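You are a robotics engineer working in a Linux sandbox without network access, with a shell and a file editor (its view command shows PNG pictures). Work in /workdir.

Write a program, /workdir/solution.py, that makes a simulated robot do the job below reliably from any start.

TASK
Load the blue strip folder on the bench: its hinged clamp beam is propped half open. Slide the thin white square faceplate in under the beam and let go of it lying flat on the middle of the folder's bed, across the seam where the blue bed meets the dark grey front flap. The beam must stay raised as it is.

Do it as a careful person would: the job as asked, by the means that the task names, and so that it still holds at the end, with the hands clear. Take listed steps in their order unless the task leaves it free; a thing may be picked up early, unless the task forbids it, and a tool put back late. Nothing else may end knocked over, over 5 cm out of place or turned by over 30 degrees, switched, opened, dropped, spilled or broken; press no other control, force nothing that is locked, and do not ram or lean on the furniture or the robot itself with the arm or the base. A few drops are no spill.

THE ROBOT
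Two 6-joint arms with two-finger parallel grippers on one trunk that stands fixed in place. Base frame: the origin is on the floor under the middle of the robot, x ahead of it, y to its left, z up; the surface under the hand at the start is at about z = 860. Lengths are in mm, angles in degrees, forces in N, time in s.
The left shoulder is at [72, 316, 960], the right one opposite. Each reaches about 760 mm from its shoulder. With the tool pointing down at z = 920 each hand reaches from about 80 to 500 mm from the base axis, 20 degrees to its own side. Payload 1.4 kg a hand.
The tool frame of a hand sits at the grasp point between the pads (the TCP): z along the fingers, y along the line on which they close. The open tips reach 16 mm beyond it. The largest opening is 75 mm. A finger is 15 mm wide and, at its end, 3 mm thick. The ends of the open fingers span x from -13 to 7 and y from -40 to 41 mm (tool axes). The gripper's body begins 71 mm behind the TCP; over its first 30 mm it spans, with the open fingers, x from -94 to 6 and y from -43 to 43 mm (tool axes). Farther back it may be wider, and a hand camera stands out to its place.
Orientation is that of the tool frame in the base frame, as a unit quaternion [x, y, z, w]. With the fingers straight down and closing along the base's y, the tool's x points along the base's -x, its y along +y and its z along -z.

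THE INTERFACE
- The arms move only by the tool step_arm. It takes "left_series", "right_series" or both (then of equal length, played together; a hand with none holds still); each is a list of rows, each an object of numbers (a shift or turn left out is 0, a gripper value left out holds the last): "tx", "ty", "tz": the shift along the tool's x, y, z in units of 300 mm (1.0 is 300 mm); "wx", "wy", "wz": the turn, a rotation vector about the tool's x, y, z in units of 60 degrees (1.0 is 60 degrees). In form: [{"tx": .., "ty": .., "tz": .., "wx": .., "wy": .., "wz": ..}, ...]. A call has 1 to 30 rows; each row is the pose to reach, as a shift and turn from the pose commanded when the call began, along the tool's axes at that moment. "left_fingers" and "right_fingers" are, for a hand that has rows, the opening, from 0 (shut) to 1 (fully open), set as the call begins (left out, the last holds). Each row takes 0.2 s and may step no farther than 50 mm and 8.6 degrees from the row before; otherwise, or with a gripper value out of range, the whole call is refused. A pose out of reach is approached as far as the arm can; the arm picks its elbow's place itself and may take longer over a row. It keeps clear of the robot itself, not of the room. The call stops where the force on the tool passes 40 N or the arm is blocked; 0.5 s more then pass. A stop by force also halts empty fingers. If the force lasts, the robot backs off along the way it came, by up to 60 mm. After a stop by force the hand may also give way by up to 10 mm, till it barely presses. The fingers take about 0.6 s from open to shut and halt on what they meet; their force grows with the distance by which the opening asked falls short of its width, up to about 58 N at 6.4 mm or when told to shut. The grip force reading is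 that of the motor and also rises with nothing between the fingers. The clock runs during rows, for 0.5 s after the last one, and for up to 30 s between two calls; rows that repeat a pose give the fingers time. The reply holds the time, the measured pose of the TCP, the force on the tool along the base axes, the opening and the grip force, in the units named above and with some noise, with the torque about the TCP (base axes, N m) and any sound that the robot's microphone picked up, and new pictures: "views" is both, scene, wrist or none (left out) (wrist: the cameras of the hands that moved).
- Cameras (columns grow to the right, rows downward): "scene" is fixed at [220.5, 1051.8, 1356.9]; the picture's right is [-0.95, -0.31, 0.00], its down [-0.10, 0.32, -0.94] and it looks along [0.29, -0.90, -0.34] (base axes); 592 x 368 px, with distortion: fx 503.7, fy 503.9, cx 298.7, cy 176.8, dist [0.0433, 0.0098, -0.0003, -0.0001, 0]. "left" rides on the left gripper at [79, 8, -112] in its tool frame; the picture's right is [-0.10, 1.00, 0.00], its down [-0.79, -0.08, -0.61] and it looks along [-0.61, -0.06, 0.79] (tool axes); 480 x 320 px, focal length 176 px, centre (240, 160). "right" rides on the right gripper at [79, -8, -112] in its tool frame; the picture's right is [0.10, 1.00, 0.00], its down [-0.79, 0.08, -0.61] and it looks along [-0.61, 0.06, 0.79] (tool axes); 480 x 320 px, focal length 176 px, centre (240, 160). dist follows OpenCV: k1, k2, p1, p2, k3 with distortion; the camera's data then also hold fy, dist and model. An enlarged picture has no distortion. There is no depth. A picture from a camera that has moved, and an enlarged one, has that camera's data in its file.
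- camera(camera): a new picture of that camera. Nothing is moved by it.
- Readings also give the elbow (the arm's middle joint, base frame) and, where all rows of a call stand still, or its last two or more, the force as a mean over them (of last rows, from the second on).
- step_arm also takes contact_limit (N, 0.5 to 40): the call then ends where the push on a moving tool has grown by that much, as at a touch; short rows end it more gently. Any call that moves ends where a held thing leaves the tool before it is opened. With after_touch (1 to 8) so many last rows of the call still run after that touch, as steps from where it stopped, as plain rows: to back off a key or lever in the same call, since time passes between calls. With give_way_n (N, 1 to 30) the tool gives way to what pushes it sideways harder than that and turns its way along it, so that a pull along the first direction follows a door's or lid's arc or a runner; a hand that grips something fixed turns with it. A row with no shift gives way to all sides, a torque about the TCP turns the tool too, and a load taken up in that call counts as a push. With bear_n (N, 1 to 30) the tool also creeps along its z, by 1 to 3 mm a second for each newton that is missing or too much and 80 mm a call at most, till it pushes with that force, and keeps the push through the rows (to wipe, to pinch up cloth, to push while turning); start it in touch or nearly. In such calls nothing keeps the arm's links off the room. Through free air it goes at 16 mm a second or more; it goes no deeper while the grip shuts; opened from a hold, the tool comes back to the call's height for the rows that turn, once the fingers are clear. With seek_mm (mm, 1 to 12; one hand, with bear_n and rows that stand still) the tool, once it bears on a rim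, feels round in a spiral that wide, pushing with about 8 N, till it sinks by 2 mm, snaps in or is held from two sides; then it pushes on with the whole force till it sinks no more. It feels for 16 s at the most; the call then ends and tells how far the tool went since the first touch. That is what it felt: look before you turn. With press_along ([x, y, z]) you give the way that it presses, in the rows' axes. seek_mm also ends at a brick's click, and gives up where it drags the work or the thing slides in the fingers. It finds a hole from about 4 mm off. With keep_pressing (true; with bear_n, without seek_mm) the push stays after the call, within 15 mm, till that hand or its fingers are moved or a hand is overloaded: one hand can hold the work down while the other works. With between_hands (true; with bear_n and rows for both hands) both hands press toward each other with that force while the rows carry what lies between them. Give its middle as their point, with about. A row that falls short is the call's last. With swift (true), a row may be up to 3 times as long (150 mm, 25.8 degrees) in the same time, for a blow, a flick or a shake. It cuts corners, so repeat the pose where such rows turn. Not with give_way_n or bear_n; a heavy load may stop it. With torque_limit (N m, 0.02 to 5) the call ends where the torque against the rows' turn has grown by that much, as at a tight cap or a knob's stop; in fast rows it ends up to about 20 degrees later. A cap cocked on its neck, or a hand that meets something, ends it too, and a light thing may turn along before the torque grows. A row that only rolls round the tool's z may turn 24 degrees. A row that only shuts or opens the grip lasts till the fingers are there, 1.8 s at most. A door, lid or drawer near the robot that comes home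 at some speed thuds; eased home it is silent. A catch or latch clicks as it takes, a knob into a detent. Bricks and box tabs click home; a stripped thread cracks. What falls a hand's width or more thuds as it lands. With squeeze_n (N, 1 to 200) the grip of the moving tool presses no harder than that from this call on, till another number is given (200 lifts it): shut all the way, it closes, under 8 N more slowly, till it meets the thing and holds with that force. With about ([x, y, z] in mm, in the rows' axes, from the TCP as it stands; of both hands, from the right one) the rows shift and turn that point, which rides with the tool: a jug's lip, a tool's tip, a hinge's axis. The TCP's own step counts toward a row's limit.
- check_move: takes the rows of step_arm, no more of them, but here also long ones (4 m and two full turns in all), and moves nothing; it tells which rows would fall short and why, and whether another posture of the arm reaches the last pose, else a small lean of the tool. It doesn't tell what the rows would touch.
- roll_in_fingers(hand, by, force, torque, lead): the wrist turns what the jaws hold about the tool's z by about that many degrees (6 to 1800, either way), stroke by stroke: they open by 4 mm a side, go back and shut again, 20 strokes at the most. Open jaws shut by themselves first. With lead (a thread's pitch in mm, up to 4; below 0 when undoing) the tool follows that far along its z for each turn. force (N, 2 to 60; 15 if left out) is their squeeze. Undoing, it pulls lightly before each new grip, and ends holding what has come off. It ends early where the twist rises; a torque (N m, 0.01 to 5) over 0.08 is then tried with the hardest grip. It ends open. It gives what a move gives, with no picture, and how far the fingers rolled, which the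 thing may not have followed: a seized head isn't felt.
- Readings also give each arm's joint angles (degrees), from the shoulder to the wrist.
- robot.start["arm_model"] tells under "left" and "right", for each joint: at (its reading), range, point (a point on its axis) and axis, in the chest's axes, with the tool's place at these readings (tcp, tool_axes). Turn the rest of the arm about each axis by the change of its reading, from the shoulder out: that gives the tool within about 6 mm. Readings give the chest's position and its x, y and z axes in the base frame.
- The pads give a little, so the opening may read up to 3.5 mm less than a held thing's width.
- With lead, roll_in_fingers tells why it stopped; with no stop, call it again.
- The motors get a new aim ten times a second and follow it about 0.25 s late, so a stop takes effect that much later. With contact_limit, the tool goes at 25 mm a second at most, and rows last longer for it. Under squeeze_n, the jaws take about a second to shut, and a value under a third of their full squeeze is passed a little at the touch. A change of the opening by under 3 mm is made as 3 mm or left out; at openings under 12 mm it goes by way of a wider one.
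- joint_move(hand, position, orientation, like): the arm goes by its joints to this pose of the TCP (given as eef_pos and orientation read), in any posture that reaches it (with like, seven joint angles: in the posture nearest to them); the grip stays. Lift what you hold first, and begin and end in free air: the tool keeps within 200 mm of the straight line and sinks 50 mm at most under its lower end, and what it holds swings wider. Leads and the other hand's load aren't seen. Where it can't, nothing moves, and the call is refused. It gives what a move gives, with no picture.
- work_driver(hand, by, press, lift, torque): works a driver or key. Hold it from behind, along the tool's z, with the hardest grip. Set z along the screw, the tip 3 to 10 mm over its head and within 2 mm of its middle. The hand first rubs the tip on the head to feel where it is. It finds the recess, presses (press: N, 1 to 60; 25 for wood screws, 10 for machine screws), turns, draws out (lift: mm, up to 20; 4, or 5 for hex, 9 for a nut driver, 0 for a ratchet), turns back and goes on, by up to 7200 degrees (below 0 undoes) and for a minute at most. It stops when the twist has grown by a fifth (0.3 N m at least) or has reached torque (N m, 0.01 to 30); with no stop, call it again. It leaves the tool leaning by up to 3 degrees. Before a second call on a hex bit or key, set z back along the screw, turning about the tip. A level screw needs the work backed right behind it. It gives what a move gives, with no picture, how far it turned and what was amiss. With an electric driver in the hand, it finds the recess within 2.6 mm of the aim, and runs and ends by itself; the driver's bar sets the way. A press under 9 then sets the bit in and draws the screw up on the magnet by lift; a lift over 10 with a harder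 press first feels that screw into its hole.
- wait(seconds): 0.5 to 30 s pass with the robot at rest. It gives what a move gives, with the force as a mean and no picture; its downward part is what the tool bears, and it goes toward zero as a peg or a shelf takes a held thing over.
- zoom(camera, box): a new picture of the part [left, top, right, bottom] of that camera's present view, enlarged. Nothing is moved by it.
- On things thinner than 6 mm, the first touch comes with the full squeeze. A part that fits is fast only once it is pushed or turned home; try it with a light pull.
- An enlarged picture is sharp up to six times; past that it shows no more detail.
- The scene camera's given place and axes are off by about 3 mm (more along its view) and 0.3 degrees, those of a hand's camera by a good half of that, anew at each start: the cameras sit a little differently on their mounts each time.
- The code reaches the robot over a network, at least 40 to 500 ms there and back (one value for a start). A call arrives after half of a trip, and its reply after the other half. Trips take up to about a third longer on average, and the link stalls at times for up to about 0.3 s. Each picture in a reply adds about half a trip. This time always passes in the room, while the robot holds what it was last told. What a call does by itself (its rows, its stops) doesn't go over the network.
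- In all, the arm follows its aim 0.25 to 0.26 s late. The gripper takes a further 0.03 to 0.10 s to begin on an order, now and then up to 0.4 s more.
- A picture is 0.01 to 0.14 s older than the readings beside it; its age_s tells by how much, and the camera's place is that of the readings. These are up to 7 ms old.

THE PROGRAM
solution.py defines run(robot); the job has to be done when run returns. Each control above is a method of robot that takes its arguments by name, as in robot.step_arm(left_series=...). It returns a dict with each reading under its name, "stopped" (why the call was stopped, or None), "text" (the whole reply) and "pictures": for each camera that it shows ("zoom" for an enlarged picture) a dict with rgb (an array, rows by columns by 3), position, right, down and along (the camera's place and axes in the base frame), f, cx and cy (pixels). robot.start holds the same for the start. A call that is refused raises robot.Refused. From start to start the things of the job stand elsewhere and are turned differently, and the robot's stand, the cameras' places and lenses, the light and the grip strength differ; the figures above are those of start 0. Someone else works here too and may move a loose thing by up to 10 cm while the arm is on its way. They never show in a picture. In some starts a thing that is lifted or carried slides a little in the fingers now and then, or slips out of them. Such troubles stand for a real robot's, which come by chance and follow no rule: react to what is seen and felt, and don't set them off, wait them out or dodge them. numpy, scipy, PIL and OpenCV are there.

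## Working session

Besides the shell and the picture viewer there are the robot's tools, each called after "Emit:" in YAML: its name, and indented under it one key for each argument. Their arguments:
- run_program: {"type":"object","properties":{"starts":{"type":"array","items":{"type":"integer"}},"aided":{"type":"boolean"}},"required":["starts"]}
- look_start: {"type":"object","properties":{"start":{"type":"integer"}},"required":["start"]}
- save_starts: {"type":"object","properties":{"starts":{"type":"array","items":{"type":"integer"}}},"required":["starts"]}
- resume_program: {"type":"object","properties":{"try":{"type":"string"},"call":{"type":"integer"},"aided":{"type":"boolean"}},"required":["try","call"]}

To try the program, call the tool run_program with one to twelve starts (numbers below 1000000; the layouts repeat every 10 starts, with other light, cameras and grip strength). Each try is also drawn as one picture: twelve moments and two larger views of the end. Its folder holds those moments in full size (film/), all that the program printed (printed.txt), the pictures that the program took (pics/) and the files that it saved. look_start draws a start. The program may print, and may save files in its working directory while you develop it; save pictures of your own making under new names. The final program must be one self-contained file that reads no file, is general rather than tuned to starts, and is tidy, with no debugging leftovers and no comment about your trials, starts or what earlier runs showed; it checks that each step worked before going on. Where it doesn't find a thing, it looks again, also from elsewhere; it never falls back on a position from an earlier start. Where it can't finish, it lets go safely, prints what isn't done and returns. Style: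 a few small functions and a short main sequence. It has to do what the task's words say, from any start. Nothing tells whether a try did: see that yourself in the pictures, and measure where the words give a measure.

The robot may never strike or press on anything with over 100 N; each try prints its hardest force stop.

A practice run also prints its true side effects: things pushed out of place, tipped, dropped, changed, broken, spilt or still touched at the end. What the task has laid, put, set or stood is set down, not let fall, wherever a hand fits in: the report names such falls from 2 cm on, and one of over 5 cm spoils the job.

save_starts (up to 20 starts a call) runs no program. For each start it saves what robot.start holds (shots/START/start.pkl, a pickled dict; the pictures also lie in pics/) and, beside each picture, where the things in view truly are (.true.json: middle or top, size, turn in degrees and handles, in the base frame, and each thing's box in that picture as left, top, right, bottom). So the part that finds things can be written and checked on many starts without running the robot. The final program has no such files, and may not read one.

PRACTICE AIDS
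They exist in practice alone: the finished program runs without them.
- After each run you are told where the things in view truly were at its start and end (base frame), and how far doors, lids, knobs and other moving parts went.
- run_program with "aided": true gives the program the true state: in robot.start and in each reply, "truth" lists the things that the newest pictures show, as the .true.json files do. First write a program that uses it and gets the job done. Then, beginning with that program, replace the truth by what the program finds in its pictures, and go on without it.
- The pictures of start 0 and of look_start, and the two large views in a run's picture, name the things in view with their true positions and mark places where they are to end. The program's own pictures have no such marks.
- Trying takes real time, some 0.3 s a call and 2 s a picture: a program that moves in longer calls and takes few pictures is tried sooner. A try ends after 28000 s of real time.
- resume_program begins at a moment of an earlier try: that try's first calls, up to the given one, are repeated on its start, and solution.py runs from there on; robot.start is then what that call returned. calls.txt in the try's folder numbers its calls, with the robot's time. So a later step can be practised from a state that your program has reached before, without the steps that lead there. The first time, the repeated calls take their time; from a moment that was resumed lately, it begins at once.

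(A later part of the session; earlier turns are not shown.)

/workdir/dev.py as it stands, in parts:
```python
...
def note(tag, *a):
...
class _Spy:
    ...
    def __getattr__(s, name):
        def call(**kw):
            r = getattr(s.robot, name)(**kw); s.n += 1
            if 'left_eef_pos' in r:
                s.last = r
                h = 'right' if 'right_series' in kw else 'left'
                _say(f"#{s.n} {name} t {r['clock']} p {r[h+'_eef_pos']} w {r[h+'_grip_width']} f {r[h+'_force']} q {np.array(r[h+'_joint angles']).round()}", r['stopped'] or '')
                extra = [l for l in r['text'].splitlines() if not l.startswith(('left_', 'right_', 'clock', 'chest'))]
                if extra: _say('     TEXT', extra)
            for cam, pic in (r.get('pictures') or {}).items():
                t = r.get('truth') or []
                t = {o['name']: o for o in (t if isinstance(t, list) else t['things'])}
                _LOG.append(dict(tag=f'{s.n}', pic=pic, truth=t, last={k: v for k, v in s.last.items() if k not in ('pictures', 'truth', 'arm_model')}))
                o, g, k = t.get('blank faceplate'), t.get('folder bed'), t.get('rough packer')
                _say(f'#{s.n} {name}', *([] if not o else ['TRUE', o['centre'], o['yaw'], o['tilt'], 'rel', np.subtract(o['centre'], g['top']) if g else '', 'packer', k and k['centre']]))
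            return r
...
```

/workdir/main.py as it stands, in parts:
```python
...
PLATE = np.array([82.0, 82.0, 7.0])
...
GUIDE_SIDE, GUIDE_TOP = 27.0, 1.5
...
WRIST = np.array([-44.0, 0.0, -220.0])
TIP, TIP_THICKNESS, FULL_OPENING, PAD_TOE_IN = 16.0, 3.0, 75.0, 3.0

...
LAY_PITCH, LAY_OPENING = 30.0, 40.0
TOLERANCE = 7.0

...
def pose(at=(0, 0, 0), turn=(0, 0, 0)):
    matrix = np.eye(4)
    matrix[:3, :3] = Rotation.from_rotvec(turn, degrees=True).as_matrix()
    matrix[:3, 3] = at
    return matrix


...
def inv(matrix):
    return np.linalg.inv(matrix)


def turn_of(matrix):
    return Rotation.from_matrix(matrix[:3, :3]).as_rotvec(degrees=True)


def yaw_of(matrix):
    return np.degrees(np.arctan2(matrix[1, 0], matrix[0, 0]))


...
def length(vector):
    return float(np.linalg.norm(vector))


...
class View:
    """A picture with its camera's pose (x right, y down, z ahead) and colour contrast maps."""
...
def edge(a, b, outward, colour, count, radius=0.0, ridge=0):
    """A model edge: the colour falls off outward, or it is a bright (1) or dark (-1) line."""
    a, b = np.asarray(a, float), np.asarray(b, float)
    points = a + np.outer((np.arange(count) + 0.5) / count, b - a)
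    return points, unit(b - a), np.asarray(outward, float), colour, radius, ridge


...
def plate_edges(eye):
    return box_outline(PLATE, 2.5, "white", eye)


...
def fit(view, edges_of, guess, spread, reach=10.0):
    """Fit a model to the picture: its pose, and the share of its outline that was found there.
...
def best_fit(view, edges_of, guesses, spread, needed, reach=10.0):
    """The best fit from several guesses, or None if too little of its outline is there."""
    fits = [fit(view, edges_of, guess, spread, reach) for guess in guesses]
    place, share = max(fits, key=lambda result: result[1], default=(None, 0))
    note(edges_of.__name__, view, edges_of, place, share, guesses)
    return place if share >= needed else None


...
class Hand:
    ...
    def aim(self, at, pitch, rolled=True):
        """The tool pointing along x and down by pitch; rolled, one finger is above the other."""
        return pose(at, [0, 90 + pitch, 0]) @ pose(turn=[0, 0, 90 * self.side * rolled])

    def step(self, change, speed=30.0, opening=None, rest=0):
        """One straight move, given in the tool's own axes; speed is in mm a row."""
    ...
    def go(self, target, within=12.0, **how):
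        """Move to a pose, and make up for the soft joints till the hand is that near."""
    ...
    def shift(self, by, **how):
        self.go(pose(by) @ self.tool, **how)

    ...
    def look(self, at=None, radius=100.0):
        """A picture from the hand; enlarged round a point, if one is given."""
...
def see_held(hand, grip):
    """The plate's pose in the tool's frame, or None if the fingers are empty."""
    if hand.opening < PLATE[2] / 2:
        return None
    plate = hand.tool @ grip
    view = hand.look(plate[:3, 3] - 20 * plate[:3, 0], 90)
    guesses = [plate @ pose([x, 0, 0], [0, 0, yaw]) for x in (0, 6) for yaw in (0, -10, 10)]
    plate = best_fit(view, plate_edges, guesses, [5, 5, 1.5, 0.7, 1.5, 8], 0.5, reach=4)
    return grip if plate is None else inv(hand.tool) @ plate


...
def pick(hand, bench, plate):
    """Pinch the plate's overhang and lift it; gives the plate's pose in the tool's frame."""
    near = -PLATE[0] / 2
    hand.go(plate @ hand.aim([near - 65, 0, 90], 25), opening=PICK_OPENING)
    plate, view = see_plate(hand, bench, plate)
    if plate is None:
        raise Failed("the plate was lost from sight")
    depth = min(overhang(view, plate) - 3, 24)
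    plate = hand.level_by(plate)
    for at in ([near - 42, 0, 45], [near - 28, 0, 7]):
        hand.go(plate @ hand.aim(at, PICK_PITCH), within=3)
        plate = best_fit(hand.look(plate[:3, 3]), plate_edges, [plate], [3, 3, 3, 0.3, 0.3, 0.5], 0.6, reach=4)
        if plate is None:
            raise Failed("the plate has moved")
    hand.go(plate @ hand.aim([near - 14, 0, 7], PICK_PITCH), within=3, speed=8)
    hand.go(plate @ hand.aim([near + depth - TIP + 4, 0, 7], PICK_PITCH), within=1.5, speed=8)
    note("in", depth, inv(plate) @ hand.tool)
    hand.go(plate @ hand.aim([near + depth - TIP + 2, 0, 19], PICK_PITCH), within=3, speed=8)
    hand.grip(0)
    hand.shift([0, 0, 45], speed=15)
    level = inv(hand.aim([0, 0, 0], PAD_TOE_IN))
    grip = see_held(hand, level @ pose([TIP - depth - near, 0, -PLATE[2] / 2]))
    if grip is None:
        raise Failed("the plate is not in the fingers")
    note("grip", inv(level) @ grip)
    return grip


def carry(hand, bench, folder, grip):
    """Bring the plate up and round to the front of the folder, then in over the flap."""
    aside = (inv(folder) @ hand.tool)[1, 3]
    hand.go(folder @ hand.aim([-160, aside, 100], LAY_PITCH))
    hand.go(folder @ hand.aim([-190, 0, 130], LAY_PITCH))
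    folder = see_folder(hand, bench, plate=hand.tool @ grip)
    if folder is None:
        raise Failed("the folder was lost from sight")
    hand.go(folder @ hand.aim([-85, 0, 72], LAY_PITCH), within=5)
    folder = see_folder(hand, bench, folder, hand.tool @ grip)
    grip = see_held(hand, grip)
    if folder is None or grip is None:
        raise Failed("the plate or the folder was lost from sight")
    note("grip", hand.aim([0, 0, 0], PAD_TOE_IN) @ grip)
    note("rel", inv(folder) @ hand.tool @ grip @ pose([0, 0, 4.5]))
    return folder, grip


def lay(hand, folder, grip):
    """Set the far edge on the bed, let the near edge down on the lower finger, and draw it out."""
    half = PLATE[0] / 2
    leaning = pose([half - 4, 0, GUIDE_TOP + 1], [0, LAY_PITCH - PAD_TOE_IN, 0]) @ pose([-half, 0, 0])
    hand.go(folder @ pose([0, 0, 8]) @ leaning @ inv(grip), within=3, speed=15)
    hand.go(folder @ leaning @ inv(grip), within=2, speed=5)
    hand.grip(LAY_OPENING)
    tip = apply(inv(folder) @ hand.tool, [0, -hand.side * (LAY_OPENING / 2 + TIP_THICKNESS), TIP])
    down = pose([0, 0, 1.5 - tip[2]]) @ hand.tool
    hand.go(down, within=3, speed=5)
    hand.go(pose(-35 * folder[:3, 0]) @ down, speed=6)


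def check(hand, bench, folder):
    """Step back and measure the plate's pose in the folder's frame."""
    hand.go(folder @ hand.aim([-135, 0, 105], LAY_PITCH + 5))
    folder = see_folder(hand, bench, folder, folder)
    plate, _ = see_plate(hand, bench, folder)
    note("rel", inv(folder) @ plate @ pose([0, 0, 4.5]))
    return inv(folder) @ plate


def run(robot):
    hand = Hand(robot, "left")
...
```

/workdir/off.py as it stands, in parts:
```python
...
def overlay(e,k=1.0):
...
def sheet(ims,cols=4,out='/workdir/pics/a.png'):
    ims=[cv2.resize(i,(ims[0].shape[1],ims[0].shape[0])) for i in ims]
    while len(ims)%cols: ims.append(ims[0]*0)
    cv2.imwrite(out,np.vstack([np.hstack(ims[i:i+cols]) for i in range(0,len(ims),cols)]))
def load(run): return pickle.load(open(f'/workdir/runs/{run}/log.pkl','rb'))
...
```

```bash
cd /workdir && cat off.py && ls runs && cat runs/005_start1/trace.txt
```

```text
import pickle,sys,numpy as np,cv2
src=open('/workdir/main.py').read()+open('/workdir/dev.py').read()
exec(src)
def cam_of(p):
    T=np.eye(4); T[:3]=np.transpose([p[k] for k in ('right','down','along','position')]); return T
def overlay(e,k=1.0):
    im=cv2.resize(e['pic']['rgb'][:,:,::-1],None,fx=k,fy=k,interpolation=cv2.INTER_CUBIC)
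    for f in e.get('fits',[]):
        if f['place'] is None: continue
        v=View(e['pic'],f['camera']); v.hidden=np.unpackbits(f['hidden']).reshape(v.hidden.shape)
        for ed in globals()[f['tag']](apply(inv(f['place']),v.eye)):
            pts,found,n,c=match_edge(v,f['place'],ed,3)
            for p,q,cc in zip(v.project(apply(f['place'],pts)),found,c):
                ok=cc>.04 and np.linalg.norm(p-q)<1.2
                cv2.circle(im,tuple(np.round(p*k-.5).astype(int)),1,(0,255,0) if ok else (255,0,255),-1)
    cv2.putText(im,e['tag']+' '+' '.join('%.2f'%f['share'] for f in e.get('fits',[])),(5,20),0,.6,(0,255,255),2)
    return im
def sheet(ims,cols=4,out='/workdir/pics/a.png'):
    ims=[cv2.resize(i,(ims[0].shape[1],ims[0].shape[0])) for i in ims]
    while len(ims)%cols: ims.append(ims[0]*0)
    cv2.imwrite(out,np.vstack([np.hstack(ims[i:i+cols]) for i in range(0,len(ims),cols)]))
def load(run): return pickle.load(open(f'/workdir/runs/{run}/log.pkl','rb'))
if __name__=='__main__':
    L=load(sys.argv[1]); sel=sys.argv[2:]
    if sel: sheet([overlay(e,1.5) for e in L if e['tag'] in sel],2)
    else: sheet([overlay(e) for e in L])
002_start0
002_start17
002_start2
002_start4
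003_start0
003_start2
004_start0
005_start1
005_start2
005_start4
005_start5
005_start7
005_start9
#1 step_arm t 1.4 p [394.8, 303.1, 980.3] w 0.0 f [-3.6, 0.6, -4.0] q [-0. 25.  0. 74. 82. 90. -0.] 
     TEXT ["left joints allow a turn about the tool's z of: [120.0, -120.0]"] | miss [-1.7  0.1 -4.9] [ 0. -1. -0.]
#2 step_arm t 3.5 p [377.4, 282.0, 1133.4] w 0.0 f [1.3, 1.6, 0.5] q [ 4. -4.  0. 77. 72. 92.  3.] 
     TEXT ["left joints allow a turn about the tool's z of: [130.0, -120.0]"] | miss [-0.3 -2.   4.1] [-0.3  0.4 -0.3]
#3 camera TRUE [620.0, 320.0, 899.0] 90.0 0 rel [-50. 290. -81.] packer [620.0, 320.0, 877.0]
  fit folder_edges share 0.97 of 9 guesses [660.   29.3 959.9] rot [ 2.9  1.2 -2.4] drift [ 14.5 -13.2 -33.8] rot [6.9 5.3 2.3]
#4 camera TRUE [620.0, 320.0, 899.0] 90.0 0 rel [-50. 290. -81.] packer [620.0, 320.0, 877.0]
  fit plate_edges share 1.00 of 4 guesses [626.4 302.4 899.9] rot [-0.1 -1.6 -2.2] drift [-11.7  -1.1   8. ] rot [-0.1 -1.6 -0.4]
#5 step_arm t 9.2 p [520.3, 308.5, 993.2] w 34.1 f [-0.4, -1.4, 4.3] q [  6.   2.   0. 135. -24.  95. -91.] 
     TEXT ["left joints allow a turn about the tool's z of: [20.0, -210.0]"] | miss [ 2.5 -9.4 -0.6] [ 1.3 -0.4  0.4]
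#6 zoom TRUE [620.0, 320.0, 899.0] 90.0 0 rel [-50. 290. -81.] packer [620.0, 320.0, 877.0]
  fit plate_edges share 0.95 of 2 guesses [625.3 315.9 899.1] rot [ 0.3 -0.9  0.1] drift [-9.4  3.1  4.3] rot [ 0.3 -0.9  0.5]
  fit packer_edges share 0.94 of 6 guesses [624.6 316.6 864.1] rot [ 0.3 -0.9  0. ] drift [8.8 0.6 0. ] rot [-0.   0.  -0.1]
#7 step_arm t 11.0 p [539.4, 318.3, 940.2] w 34.1 f [-1.8, -0.2, 4.2] q [  5.  19.   0. 140. -54.  95. -92.] 
     TEXT ["left joints allow a turn about the tool's z of: [20.0, -210.0]"] | miss [-0.4  0.3 -0.3] [-0.2  0.4 -0.1]
#8 zoom TRUE [620.0, 320.0, 899.0] 90.0 0 rel [-50. 290. -81.] packer [620.0, 320.0, 877.0]
  fit plate_edges share 0.95 of 1 guesses [621.  314.7 895.3] rot [-0.1 -0.1  0.3] drift [-1.4 -0.3  1.1] rot [-0.1 -0.1  0.2]
#9 step_arm t 12.5 p [547.5, 318.7, 900.0] w 34.1 f [-1.9, -0.1, 4.9] q [  5.  29.   0. 139. -63.  96. -92.] 
     TEXT ["left joints allow a turn about the tool's z of: [20.0, -210.0]"] | miss [-1.2  4.7  3.1] [-0.4  0.1 -0.2]
#10 step_arm t 13.5 p [552.9, 319.1, 903.4] w 34.1 f [-3.2, 0.9, 3.7] q [  5.  30.   0. 138. -62.  96. -92.] 
     TEXT ["left joints allow a turn about the tool's z of: [20.0, -210.0]"] | miss [-1.7  0.1 -1.2] [ 0.2 -0.2 -0.1]
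#11 zoom TRUE [620.0, 320.0, 899.0] 90.0 0 rel [-50. 290. -81.] packer [620.0, 320.0, 877.0]
  fit plate_edges share 0.70 of 1 guesses [619.6 316.2 894. ] rot [-0.3 -0.4  0.1] drift [-1.4  1.5 -1.3] rot [-0.2 -0.3 -0.1]
#12 step_arm t 14.8 p [563.4, 318.6, 904.0] w 34.1 f [-2.3, 0.1, 2.4] q [  5.  31.   0. 135. -62.  96. -92.] 
     TEXT ["left joints allow a turn about the tool's z of: [20.0, -210.0]"] | miss [ 0.4 -1.6  1.3] [ 0.2 -0.4 -0.1]
#13 step_arm t 16.1 p [583.6, 317.4, 903.5] w 34.1 f [-4.7, -0.1, 1.9] q [  4.  34.   0. 130. -59.  95. -92.] 
     TEXT ["left joints allow a turn about the tool's z of: [20.0, -210.0]"] | miss [ 1.7 -1.4 -0.2] [0.3 0.2 0.1]
#14 step_arm t 17.0 p [583.4, 319.2, 901.2] w 34.1 f [-5.0, -0.2, 3.4] q [  4.  34.   0. 130. -59.  95. -92.] 
     TEXT ["left joints allow a turn about the tool's z of: [20.0, -210.0]"] | miss [-0.1  0.9 -0.5] [0.  0.1 0.1]
  in 16.80155503818594 [-35.9   0.1   6. ] rot [80.1 80.1 61.3]
#15 step_arm t 18.1 p [582.6, 319.3, 905.3] w 34.1 f [1.8, -0.6, -2.7] q [  4.  32.   0. 130. -57.  95. -92.] 
     TEXT ["left joints allow a turn about the tool's z of: [20.0, -210.0]"] | miss [-0.   8.2 -3.9] [-0.6  0.1  0.1]
#16 step_arm t 18.9 p [582.1, 318.8, 916.7] w 34.1 f [1.9, -0.4, -2.5] q [  4.  30.   0. 130. -56.  95. -92.] 
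     TEXT ["left joints allow a turn about the tool's z of: [20.0, -210.0]"] | miss [ 0.4 -2.7 -0.4] [-0.1 -0.2  0. ]
#17 step_arm t 20.6 p [581.6, 319.0, 916.2] w 8.1 f [2.0, -0.4, -0.4] q [  4.  30.   0. 130. -56.  95. -92.] 
     TEXT ["left joints allow a turn about the tool's z of: [20.0, -210.0]"]
#18 step_arm t 22.1 p [577.8, 320.2, 951.8] w 8.1 f [-1.0, 0.7, -3.7] q [  4.  22.   0. 130. -45.  95. -92.] 
     TEXT ["left joints allow a turn about the tool's z of: [20.0, -210.0]"] | miss [-1.  10.1  1. ] [-1.4  0.  -0.1]
#19 zoom TRUE [619.0, 321.0, 939.0] 89.0 17 rel [-51. 291. -41.] packer [620.0, 320.0, 877.0]
  fit plate_edges share 0.79 of 6 guesses [614.4 324.6 939. ] rot [ 1.1 14.3  7.8] drift [-2.2  7.6  0.9] rot [0.3 1.1 7.6]
  grip [38.   7.6 -2.6] rot [0.3 1.1 7.6]
#20 step_arm t 24.5 p [516.9, 323.4, 1081.3] w 8.1 f [-1.1, -0.4, -4.7] q [  4.  -5.   0. 114.  11.  92. -92.] 
     TEXT ["left joints allow a turn about the tool's z of: [20.0, -210.0]"] | miss [2.  2.2 2. ] [0.3 0.  0.2]
#21 step_arm t 27.4 p [476.4, 28.1, 1120.8] w 8.1 f [-4.6, 6.4, -4.0] q [ 49.  19.   0.  76.  35. 130. -65.] 
     TEXT ["left joints allow a turn about the tool's z of: [50.0, -190.0]"] | miss [-3.8 -7.1  5.1] [ 0.8  0.5 -0.5]
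#22 camera TRUE [514.0, 25.0, 1093.0] 87.0 30 rel [-156.   -5.  113.] packer [620.0, 320.0, 877.0]
  fit folder_edges share 1.00 of 9 guesses [674.4  21.8 984.2] rot [-0.  -0.  -0.5] drift [-2.1  1.4 -7.1] rot [4.  4.  0.3]
#23 step_arm t 30.3 p [588.0, 29.0, 1059.4] w 8.1 f [-10.5, 9.2, -4.6] q [ 40.  40.   0.  58.  30. 125. -69.] 
     TEXT ["left joints allow a turn about the tool's z of: [40.0, -190.0]"] | miss [-0.4 -0.8  1.5] [ 0.  -0.7  0.3]
#24 camera TRUE [626.0, 29.0, 1032.0] 90.0 31 rel [-44.  -1.  52.] packer [620.0, 320.0, 877.0]
  fit folder_edges share 1.00 of 1 guesses [674.2  22.8 981.9] rot [ 0.2  0.1 -0.4] drift [-0.2  0.9 -2.3] rot [0.2 0.1 0. ]
#25 zoom TRUE [626.0, 29.0, 1032.0] 90.0 31 rel [-44.  -1.  52.] packer [620.0, 320.0, 877.0]
  fit plate_edges share 0.71 of 6 guesses [ 618.7   33.3 1040. ] rot [ 2.1 27.6  9.6] drift [-2.7  3.3  0. ] rot [-0.3 -0.2  1.9]
  grip [34.9 10.5 -2.5] rot [0.1 0.9 9.5]
  rel [-54.   10.7  61.5] rot [ 2.  27.7 10. ]
#26 step_arm t 32.8 p [642.5, 24.6, 1033.1] w 8.1 f [-7.7, 5.4, -1.1] q [ 34.  46.   0.  56.  21. 111. -76.] 
     TEXT ["left joints allow a turn about the tool's z of: [40.0, -190.0]"] | miss [-0.1 -3.5  2.6] [ 0.2 -0.  -0.2]
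#27 step_arm t 33.6 p [644.2, 23.5, 1033.5] w 8.1 f [-5.2, 3.4, -1.1] q [ 34.  46.   0.  56.  20. 111. -76.] 
     TEXT ["left joints allow a turn about the tool's z of: [40.0, -190.0]"] | miss [ 0.7 -4.7  1.1] [0.7 0.1 0.1]
#28 step_arm t 34.5 p [644.1, 23.4, 1032.8] w 8.1 f [-0.1, -1.3, 2.0] q [ 34.  46.   0.  56.  20. 111. -76.] 
     TEXT ["left joints allow a turn about the tool's z of: [40.0, -190.0]"] | miss [ 0.8 -4.   0.9] [0.6 0.3 0.2]
#29 step_arm t 35.4 p [644.5, 23.2, 1032.6] w 8.1 f [2.5, -3.0, 2.1] q [ 34.  46.   0.  56.  19. 111. -76.] 
     TEXT ["left joints allow a turn about the tool's z of: [40.0, -190.0]"] | miss [ 0.9 -4.1  0.4] [0.9 0.3 0.2]
#30 step_arm t 36.7 p [646.2, 23.1, 1030.5] w 8.1 f [3.5, -2.6, 5.3] q [ 34.  46.   0.  57.  17. 112. -76.] 
     TEXT ["left joints allow a turn about the tool's z of: [40.0, -190.0]"] | miss [  1.1 -10.1   1.5] [2.  0.1 0.6]
#31 step_arm t 37.5 p [645.8, 22.9, 1029.7] w 7.9 f [1.4, -1.6, 2.7] q [ 34.  46.   0.  57.  17. 112. -76.] 
     TEXT ["left joints allow a turn about the tool's z of: [40.0, -190.0]"] | miss [ 1.3 -9.2  1.5] [1.7 0.2 0.4]
#32 step_arm t 38.4 p [645.3, 22.9, 1029.1] w 7.9 f [3.4, -2.4, 3.3] q [ 34.  46.   0.  57.  18. 111. -76.] 
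     TEXT ["left joints allow a turn about the tool's z of: [40.0, -190.0]"] | miss [ 1.3 -8.4  1.7] [1.3 0.3 0.1]
#33 step_arm t 39.3 p [645.0, 23.0, 1028.8] w 8.1 f [8.5, -5.5, 6.3] q [ 34.  46.   0.  57.  18. 111. -76.] 
     TEXT ["left joints allow a turn about the tool's z of: [40.0, -190.0]"] | miss [ 1.3 -8.   1.8] [1.3 0.3 0.1]
#34 step_arm t 40.8 p [639.3, 26.8, 1009.8] w 39.6 f [2.6, -3.2, 5.1] q [ 34.  47.   0.  57.  21. 112. -76.] 
     TEXT ["left joints allow a turn about the tool's z of: [40.0, -190.0]"]
#35 step_arm t 41.7 p [639.3, 26.7, 1009.8] w 39.6 f [-0.8, -0.7, 2.7] q [ 34.  47.   0.  57.  21. 112. -76.] 
     TEXT ["left joints allow a turn about the tool's z of: [40.0, -190.0]"] | miss [ 0.   1.2 -0.7] [0. 0. 0.]
#36 step_arm t 43.6 p [612.0, 28.9, 1010.5] w 39.6 f [9.8, -5.5, 3.5] q [ 36.  40.   0.  70.  15. 113. -74.] 
     TEXT ["left joints allow a turn about the tool's z of: [40.0, -190.0]"] | miss [-3.1 -3.3 -6.5] [0.7 0.  1.1]
#37 step_arm t 45.0 p [533.6, 29.4, 1063.2] w 40.0 f [5.6, -5.8, 1.6] q [ 43.  37.   0.  54.  50. 123. -63.] 
     TEXT ["left joints allow a turn about the tool's z of: [50.0, -180.0]"] | miss [  3.2  22.9 -12.9] [-5.5 -0.5 -2.7]
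#38 step_arm t 46.2 p [537.7, 30.9, 1091.2] w 40.0 f [-1.6, 2.5, -2.6] q [ 43.  35.   0.  55.  45. 125. -64.] 
     TEXT ["left joints allow a turn about the tool's z of: [50.0, -180.0]"] | miss [-0.4 -1.3  2.2] [-0.1 -0.1  0.4]
#39 camera TRUE [678.0, 16.0, 985.0] 78.0 1 rel [  8. -14.   5.] packer [620.0, 320.0, 877.0]
  fit folder_edges share 0.98 of 1 guesses [674.3  19.3 984.3] rot [-0.  -0.1 -0.9] drift [-0.3 -2.9  1.9] rot [-0.  -0.1 -0.4]
#40 zoom TRUE [678.0, 16.0, 985.0] 78.0 1 rel [  8. -14.   5.] packer [620.0, 320.0, 877.0]
  fit plate_edges share 1.00 of 3 guesses [681.1   5.8 986.6] rot [ -0.5  -2.3 -13.1] drift [-8.6  1.9  3.4] rot [-0.2 -2.3  0.1]
  rel [  7.2 -13.4   7.2] rot [ -0.4  -2.3 -12.3]
#41 step_arm t 48.4 p [453.0, 27.3, 1145.2] w 40.0 f [1.7, -2.2, 1.4] q [ 52.  20.   0.  68.  46. 134. -60.] 
     TEXT ["left joints allow a turn about the tool's z of: [50.0, -180.0]"] | miss [ 2.7 -0.5  1.5] [ 0.4  0.  -0.2]
```

```bash
cd /workdir && python3 off.py 005_start1 19 25 22 24
```

```text
(no output)
```

View /workdir/pics/a.png

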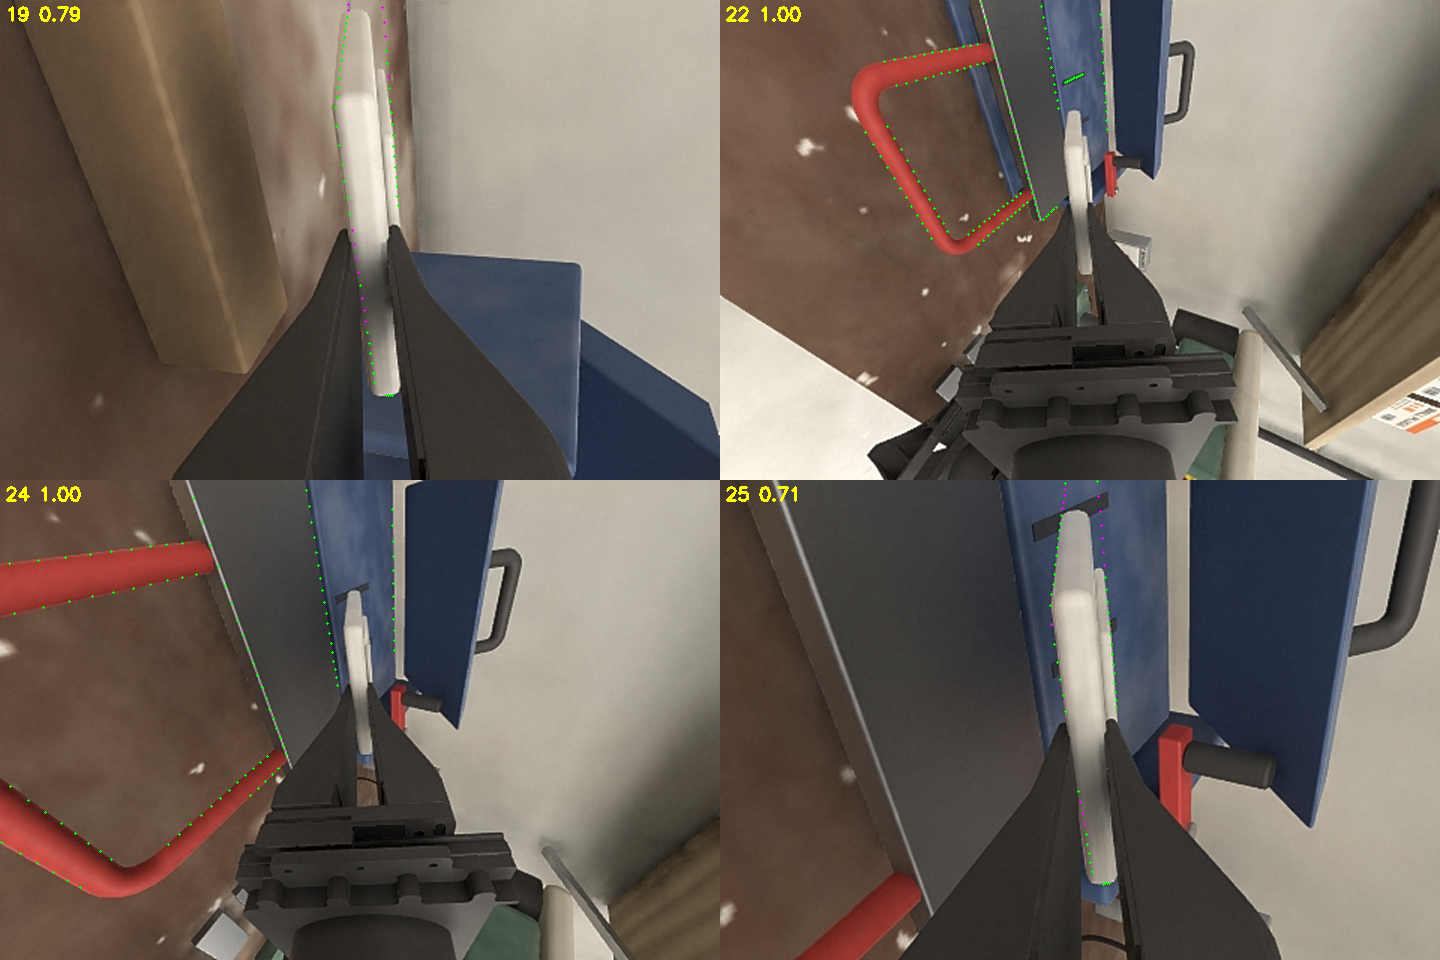

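```bash
cd /workdir && cat > t3.py <<'E'
from off import *
ims=[]
for s in (1,2,4,5,7,9):
    L=load(f'005_start{s}')
    for e in L:
        f=e.get('fits',[])
        if f and f[0]['tag']=='plate_edges' and len(f[0]['guesses'])==6 and e['last']['left_grip_width']<12:
            im=e['pic']['rgb'][:,:,::-1]
            ims.append(cv2.resize(im[:,190:300],None,fx=2,fy=2,interpolation=cv2.INTER_CUBIC))
            print(s,e['tag'],e['pic']['f'],im.shape)
sheet(ims,6)
E
python3 t3.py; grep -h -E "grip|rel|in [0-9]" runs/005_start*/trace.txt | grep -v "^#" | head -50
```

```text
1 19 414.0 (320, 480, 3)
1 25 400.3 (320, 480, 3)
2 24 414.0 (320, 480, 3)
2 31 414.0 (320, 480, 3)
4 22 411.0 (320, 480, 3)
4 28 416.0 (320, 480, 3)
5 20 412.0 (320, 480, 3)
5 26 411.0 (320, 480, 3)
7 21 412.0 (320, 480, 3)
7 27 410.0 (320, 480, 3)
9 19 414.0 (320, 480, 3)
9 26 435.3 (320, 480, 3)
  in 16.80155503818594 [-35.9   0.1   6. ] rot [80.1 80.1 61.3]
  grip [38.   7.6 -2.6] rot [0.3 1.1 7.6]
  grip [34.9 10.5 -2.5] rot [0.1 0.9 9.5]
  rel [-54.   10.7  61.5] rot [ 2.  27.7 10. ]
  rel [  7.2 -13.4   7.2] rot [ -0.4  -2.3 -12.3]
  in 16.717976691187687 [-36.1   0.3   6.6] rot [80.2 79.9 61.5]
  grip [42.2  3.9 -4. ] rot [ 0.1 -0.5  5.4]
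  grip [38.6  7.3 -4.3] rot [ 0.3 -0.3  6.7]
  rel [-50.8   2.6  54. ] rot [ 1.5 27.3  6.9]
  rel [  2.8 -11.9   7.1] rot [-0.3 -2.  -8.3]
  in 17.267787138024914 [-35.4   0.3   5.6] rot [80.3 80.3 61.4]
  grip [41.8  3.  -5.4] rot [ 0.5 -0.7  5.8]
  grip [40.1  4.9 -5.9] rot [ 0.4 -0.7  5.7]
  rel [-54.7   8.5  53.6] rot [ 2.  26.6  6.3]
  rel [ 1.5 -3.4  7. ] rot [-0.5 -2.  -5.9]
  in 17.146929822367838 [-36.8  -0.7   7.1] rot [79.8 80.1 61.5]
  grip [41.8  7.4 -2.9] rot [0.3 0.6 7.9]
  grip [38.  10.8 -3. ] rot [0.1 0.2 8.6]
  rel [-53.2  15.1  56.9] rot [ 2.3 27.1  9.2]
  rel [  7.2 -10.2   8.4] rot [-0.4 -2.6 -9.4]
  in 17.348618093209097 [-36.1  -0.1   5.8] rot [80.4 80.2 61.1]
  grip [39.4  6.8 -1.7] rot [-0.3  0.1 13.3]
  grip [37.4  9.9 -1.5] rot [-0.4 -0.2  8.8]
  rel [-53.8  12.   59.7] rot [ 2.  27.3  9.2]
  rel [ 7.3 -9.5  8.3] rot [-0.4 -2.6 -9.9]
  in 17.157192763172475 [-34.8   0.    6.9] rot [80.  80.3 61.4]
  grip [49.2 -1.8 -4.1] rot [1.  2.  0.8]
  grip [48.3 -1.1 -4.7] rot [-0.3  2.5  0.2]
  rel [-42.1  -5.3  50.9] rot [-1.2 29.6 -0.1]
  rel [-2.1  2.1  7.7] rot [-0.3 -2.2 -1.9]
```

View /workdir/pics/a.png

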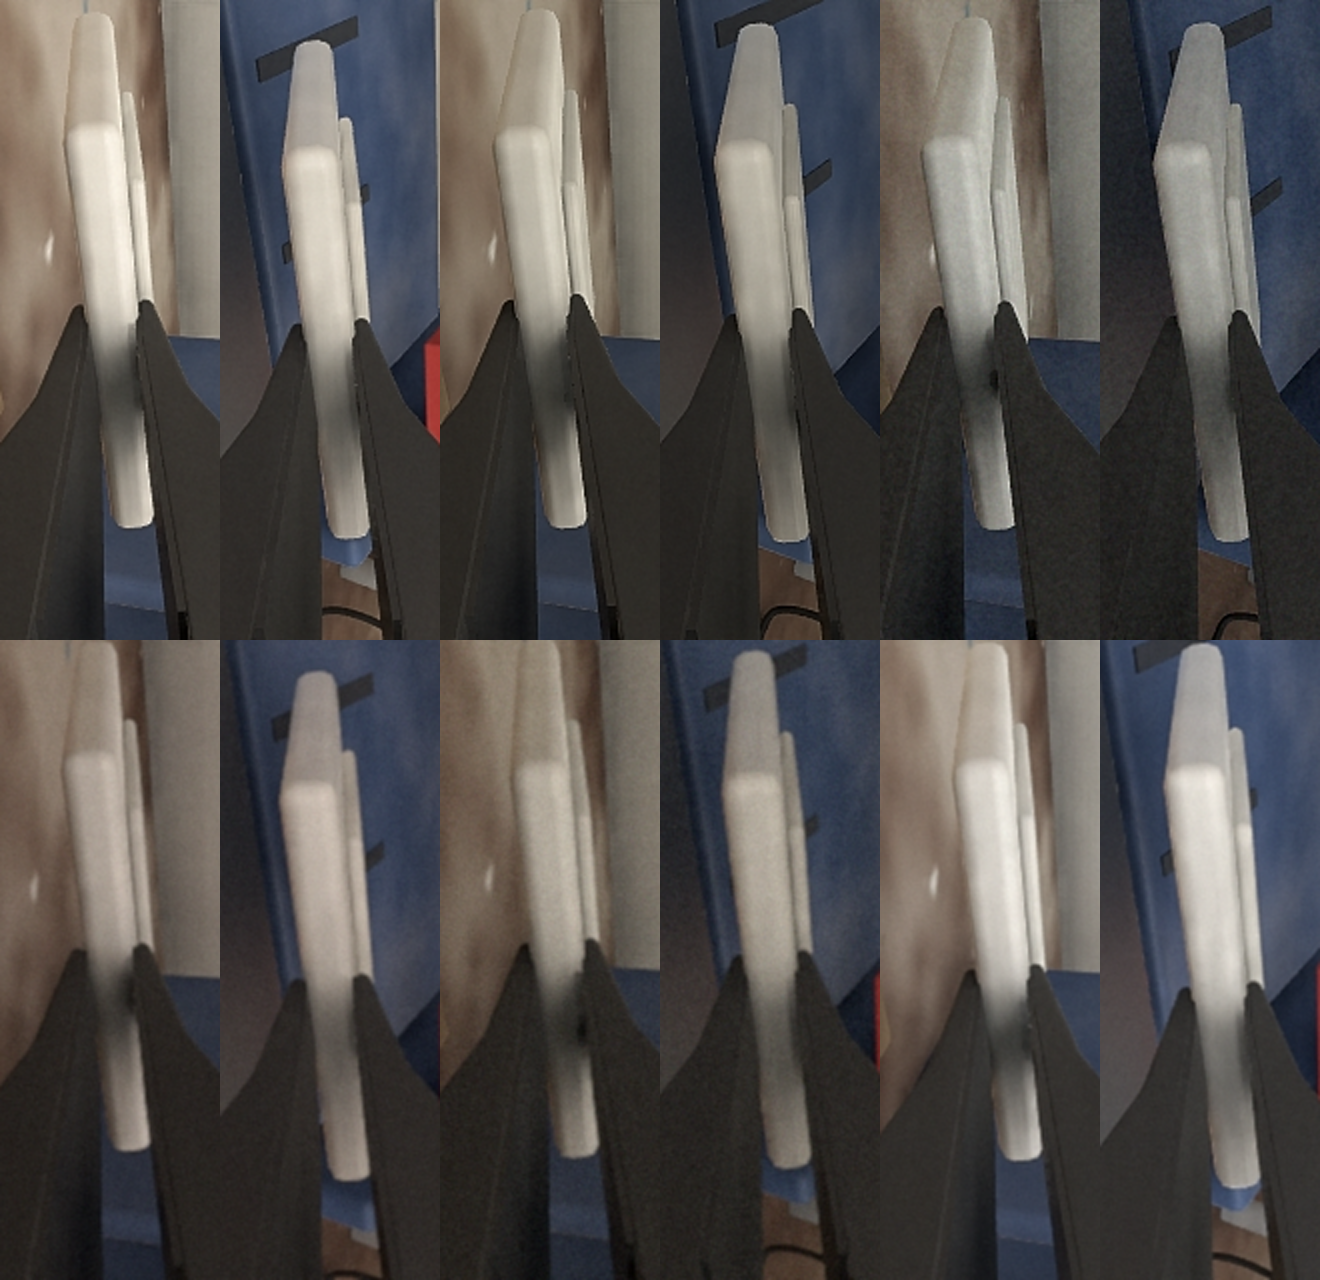

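```bash
cd /workdir && cat > t4.py <<'E'
from off import *
import off
def held_edges(eye):
    h = PLATE[0] / 2 - 0.75
    side = np.sign(eye[1])
    ends = [e for e in plate_edges(eye) if e[2][2] <= 0]
    return ends + [edge([-h, side * h, 2.5], [-h, side * h, 4.5], [1, 0, 0], "light", 4)]
off.held_edges=held_edges
ims=[]
rng=np.random.default_rng(0)
for s in (1,2,4,5,7,9):
    L=load(f'005_start{s}'); folder=None
    for e in L:
        f=e.get('fits',[])
        if f and f[0]['tag']=='folder_edges': folder=inv(f[0]['camera'])@f[-1]['place']; ftag=int(e['tag'])
        if f and f[0]['tag']=='plate_edges' and len(f[0]['guesses'])==6 and e['last']['left_grip_width']<12:
            f=f[0]
            v=View(e['pic'],f['camera']); v.hidden=np.unpackbits(f['hidden']).reshape(v.hidden.shape)
            if ftag!=int(e['tag'])-1:
                nominal=inv(f['camera'])@f['guesses'][0]
            g=f['camera']@nominal
            P,sh=fit(v,held_edges,g,[15,15,2,1,2,20],reach=10)
            d=inv(g)@P
            line=f'{s} {e["tag"]} share {sh:.2f} drift {d[:3,3]} {turn_of(d)}'
            if ftag==int(e['tag'])-1:
                rel=inv(f['camera']@folder)@P@pose([0,0,4.5]); o=e['truth']['blank faceplate']
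                line+=f' rel {rel[:3,3]} {turn_of(rel)} true {np.subtract(o["centre"],e["truth"]["folder bed"]["top"])} {o["yaw"]-90} {o["tilt"]}'
                errs=[]
                for k in range(20):
                    gg=g@pose([-33,0,0])@pose([*rng.uniform(-8,8,2),0],[0,0,rng.uniform(-15,15)])@pose([33,0,0])
                    Q,s2=fit(v,held_edges,gg,[15,15,2,1,2,20],reach=12); dd=inv(P)@Q
                    errs.append((length(dd[:3,3]),s2))
                line+='\n    '+' '.join('%.0f/%.2f'%x for x in errs)
            print(line)
            e['fits']=[dict(f,tag='held_edges',place=P,share=sh)]
            ims.append(overlay(e,2)[:,380:600])
sheet(ims,6)
E
python3 t4.py
```

```text
1 19 share 0.77 drift [ 7.1 -1.4 -2.2] [-0.   3.2 -1.3]
1 25 share 1.00 drift [ 7.1 -1.3 -3.4] [ 0.4  3.7 -1.4] rel [-44.5  -1.   51.9] [-0.3 30.5 -0.8] true [-44.  -1.  52.] 0.0 31
    25/0.93 15/0.82 0/1.00 6/0.25 0/1.00 0/1.00 25/0.93 0/1.00 13/0.88 0/1.00 16/0.96 0/1.00 13/0.85 16/0.96 16/0.96 0/1.00 15/0.82 25/0.93 25/0.93 25/0.93
2 24 share 0.82 drift [ 6.8 -0.9 -2.3] [-0.2  1.9 -0.9]
2 31 share 0.97 drift [ 6.7 -0.8 -4.4] [ 0.4  2.3 -0.8] rel [-44.8  -5.5  46.9] [-0.3 29.8 -0.4] true [-44.  -7.  44.] 0.0 31
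    22/0.90 0/0.95 0/0.97 12/0.60 11/0.62 12/0.60 10/0.62 11/0.65 11/0.60 0/0.95 18/0.40 11/0.60 13/0.60 0/0.97 7/0.60 11/0.60 12/0.60 23/0.33 11/0.62 22/0.90
4 22 share 0.80 drift [ 7.7 -2.3 -4.2] [ 0.1  1.  -0.8]
4 28 share 0.62 drift [-0.2  5.5 -1.9] [ 0.2 -1.2  4.6] rel [-55.    9.1  54.3] [ 1.5 26.1  5.3] true [-49.   1.  47.] 1.0 30
    1/0.62 15/0.90 15/0.50 0/0.60 1/0.62 1/0.60 1/0.62 1/0.42 1/0.47 0/0.65 15/0.90 0/0.62 0/0.62 15/0.90 1/0.57 1/0.60 1/0.60 12/0.93 0/0.65 0/0.62
5 20 share 0.61 drift [12.4 -2.3  0.5] [-1.  -1.4 -2.5]
5 26 share 0.98 drift [ 9.6  0.2 -3.5] [ 0.1  2.9 -0.7] rel [-44.5   4.7  48. ] [ 0.1 29.9  0.1] true [-43.   4.  48.] 1.0 31
    21/0.91 0/0.98 12/0.78 21/0.91 11/0.55 18/0.70 0/0.98 30/0.87 12/0.78 18/0.73 30/0.89 21/0.91 11/0.80 8/0.68 18/0.73 21/0.91 0/0.95 12/0.78 30/0.87 12/0.78
7 21 share 0.73 drift [3.3 4.8 0.3] [0.4 1.9 3.5]
7 27 share 0.94 drift [ 7.7  0.4 -2.2] [0.3 3.2 0.2] rel [-46.6   2.6  51.2] [ 0.6 30.7  0.7] true [-45.   2.  51.] 1.0 31
    12/0.86 10/0.84 6/0.66 0/0.94 9/0.86 17/0.90 10/0.84 17/0.90 17/0.90 26/0.90 5/0.62 11/0.83 10/0.86 9/0.86 9/0.86 9/0.86 26/0.90 26/0.90 26/0.90 9/0.86
9 19 share 0.83 drift [ 8.4 -0.8 -0.5] [ 1.   2.  -0.7]
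9 26 share 0.92 drift [-5.1  2.6  0.3] [-0.2  3.1 -1.8] rel [-53.5  -1.5  58.3] [-1.5 30.2 -2.1] true [-42.  -5.  51.] 0.0 30
    0/0.92 8/0.89 7/0.88 10/0.88 8/0.89 10/0.88 5/0.89 3/0.89 10/0.87 0/0.92 14/0.92 12/0.88 0/0.92 0/0.92 8/0.89 10/0.90 7/0.86 5/0.87 11/0.85 0/0.92
```

```bash
cd /workdir && python3 - <<'E'
s=open('main.py').read()
s=s.replace("TIP, TIP_THICKNESS, FULL_OPENING, PAD_TOE_IN = 16.0, 3.0, 75.0, 3.0","TIP, TIP_THICKNESS, FULL_OPENING = 16.0, 3.0, 75.0")
s=s.replace("TOLERANCE = 7.0","DRAG_PITCH, DRAG_PRESS = 38.0, 7.0\nTOLERANCE = 7.0")
s=s.replace('''    view = hand.look(plate[:3, 3] - 20 * plate[:3, 0], 90)
    guesses = [plate @ pose([x, 0, 0], [0, 0, yaw]) for x in (0, 6) for yaw in (0, -10, 10)]
    plate = best_fit(view, plate_edges, guesses, [5, 5, 1.5, 0.7, 1.5, 8], 0.5, reach=4)
    return grip if plate is None else inv(hand.tool) @ plate
''','''    view = hand.look(plate[:3, 3] - 30 * plate[:3, 0], 130)
    note("held_edges", view, None, plate, 0, [plate])
    return grip
''')
s=s.replace("near + depth - TIP + 4, 0, 7]","near + depth - TIP + 7, 0, 7]").replace("near + depth - TIP + 2, 0, 19]","near + depth - TIP + 7, 0, 19]")
s=s.replace("level = inv(hand.aim([0, 0, 0], PAD_TOE_IN))","level = inv(hand.aim([0, 0, 0], 0))")
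s=s.replace("pose([TIP - depth - near, 0, -PLATE[2] / 2])","pose([TIP - depth - near + 2, 0, -4.5])")
s=s.replace("hand.aim([0, 0, 0], PAD_TOE_IN) @ grip","hand.aim([0, 0, 0], 0) @ grip")
s=s.replace("pose([half - 4, 0, GUIDE_TOP + 1], [0, LAY_PITCH - PAD_TOE_IN, 0])","pose([half - 2.5, 0, GUIDE_TOP + 1], [0, LAY_PITCH, 0])")
s=s.replace('''    return inv(folder) @ plate


def run''','''    return folder, inv(folder) @ plate


def drag(hand, folder, off):
    """Press the shut fingertips on the plate and slide it to the middle."""
    off = pose([*off[:2, 3], 0], [0, 0, yaw_of(off)])
    touch = hand.aim([0, 0, 10 + TIP_THICKNESS], DRAG_PITCH) @ pose([0, 0, -TIP])
    start = folder @ off @ pose(turn=[0, 0, -yaw_of(off) / 2]) @ touch
    hand.go(pose([0, 0, 30]) @ start, opening=0)
    hand.go(pose([0, 0, 8]) @ start, within=2, speed=10)
    hand.step(inv(hand.tool) @ pose([0, 0, -8 - DRAG_PRESS]) @ hand.tool, speed=5)
    note("touch", inv(folder) @ hand.tool @ pose([0, 0, TIP]))
    hand.go(folder @ inv(off) @ inv(folder) @ hand.tool, within=2, speed=3)
    hand.shift([0, 0, 35], speed=10)


def run''')
s=s.replace('''    check(hand, bench, folder)
''','''    folder, off = check(hand, bench, folder)
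    for _ in range(2):
        if length(off[:2, 3]) < 4 and abs(yaw_of(off)) < 5:
            break
        drag(hand, folder, off)
        folder, off = check(hand, bench, folder)
''')
open('main.py','w').write(s)
d=open('dev.py').read()
d=d.replace('''                if extra: _say''','''                extra = [l for l in extra if 'joints allow' not in l]
                if extra: _say''')
open('dev.py','w').write(d)
open('exp.py','w').write('''
_lay = lay
def lay(hand, folder, grip):
    rng = np.random.default_rng(int(hand.lens["rgb"].sum()))
    o = pose([rng.uniform(-10, 8), rng.uniform(-14, 14), 0], [0, 0, rng.uniform(-12, 12)])
    note("offset", o); print("offset", o[:2, 3], round(yaw_of(o)))
    return _lay(hand, folder @ o, grip)
''')
E
cat main.py dev.py exp.py > solution.py; python3 -c "import solution"
```

```text
(no output)
```

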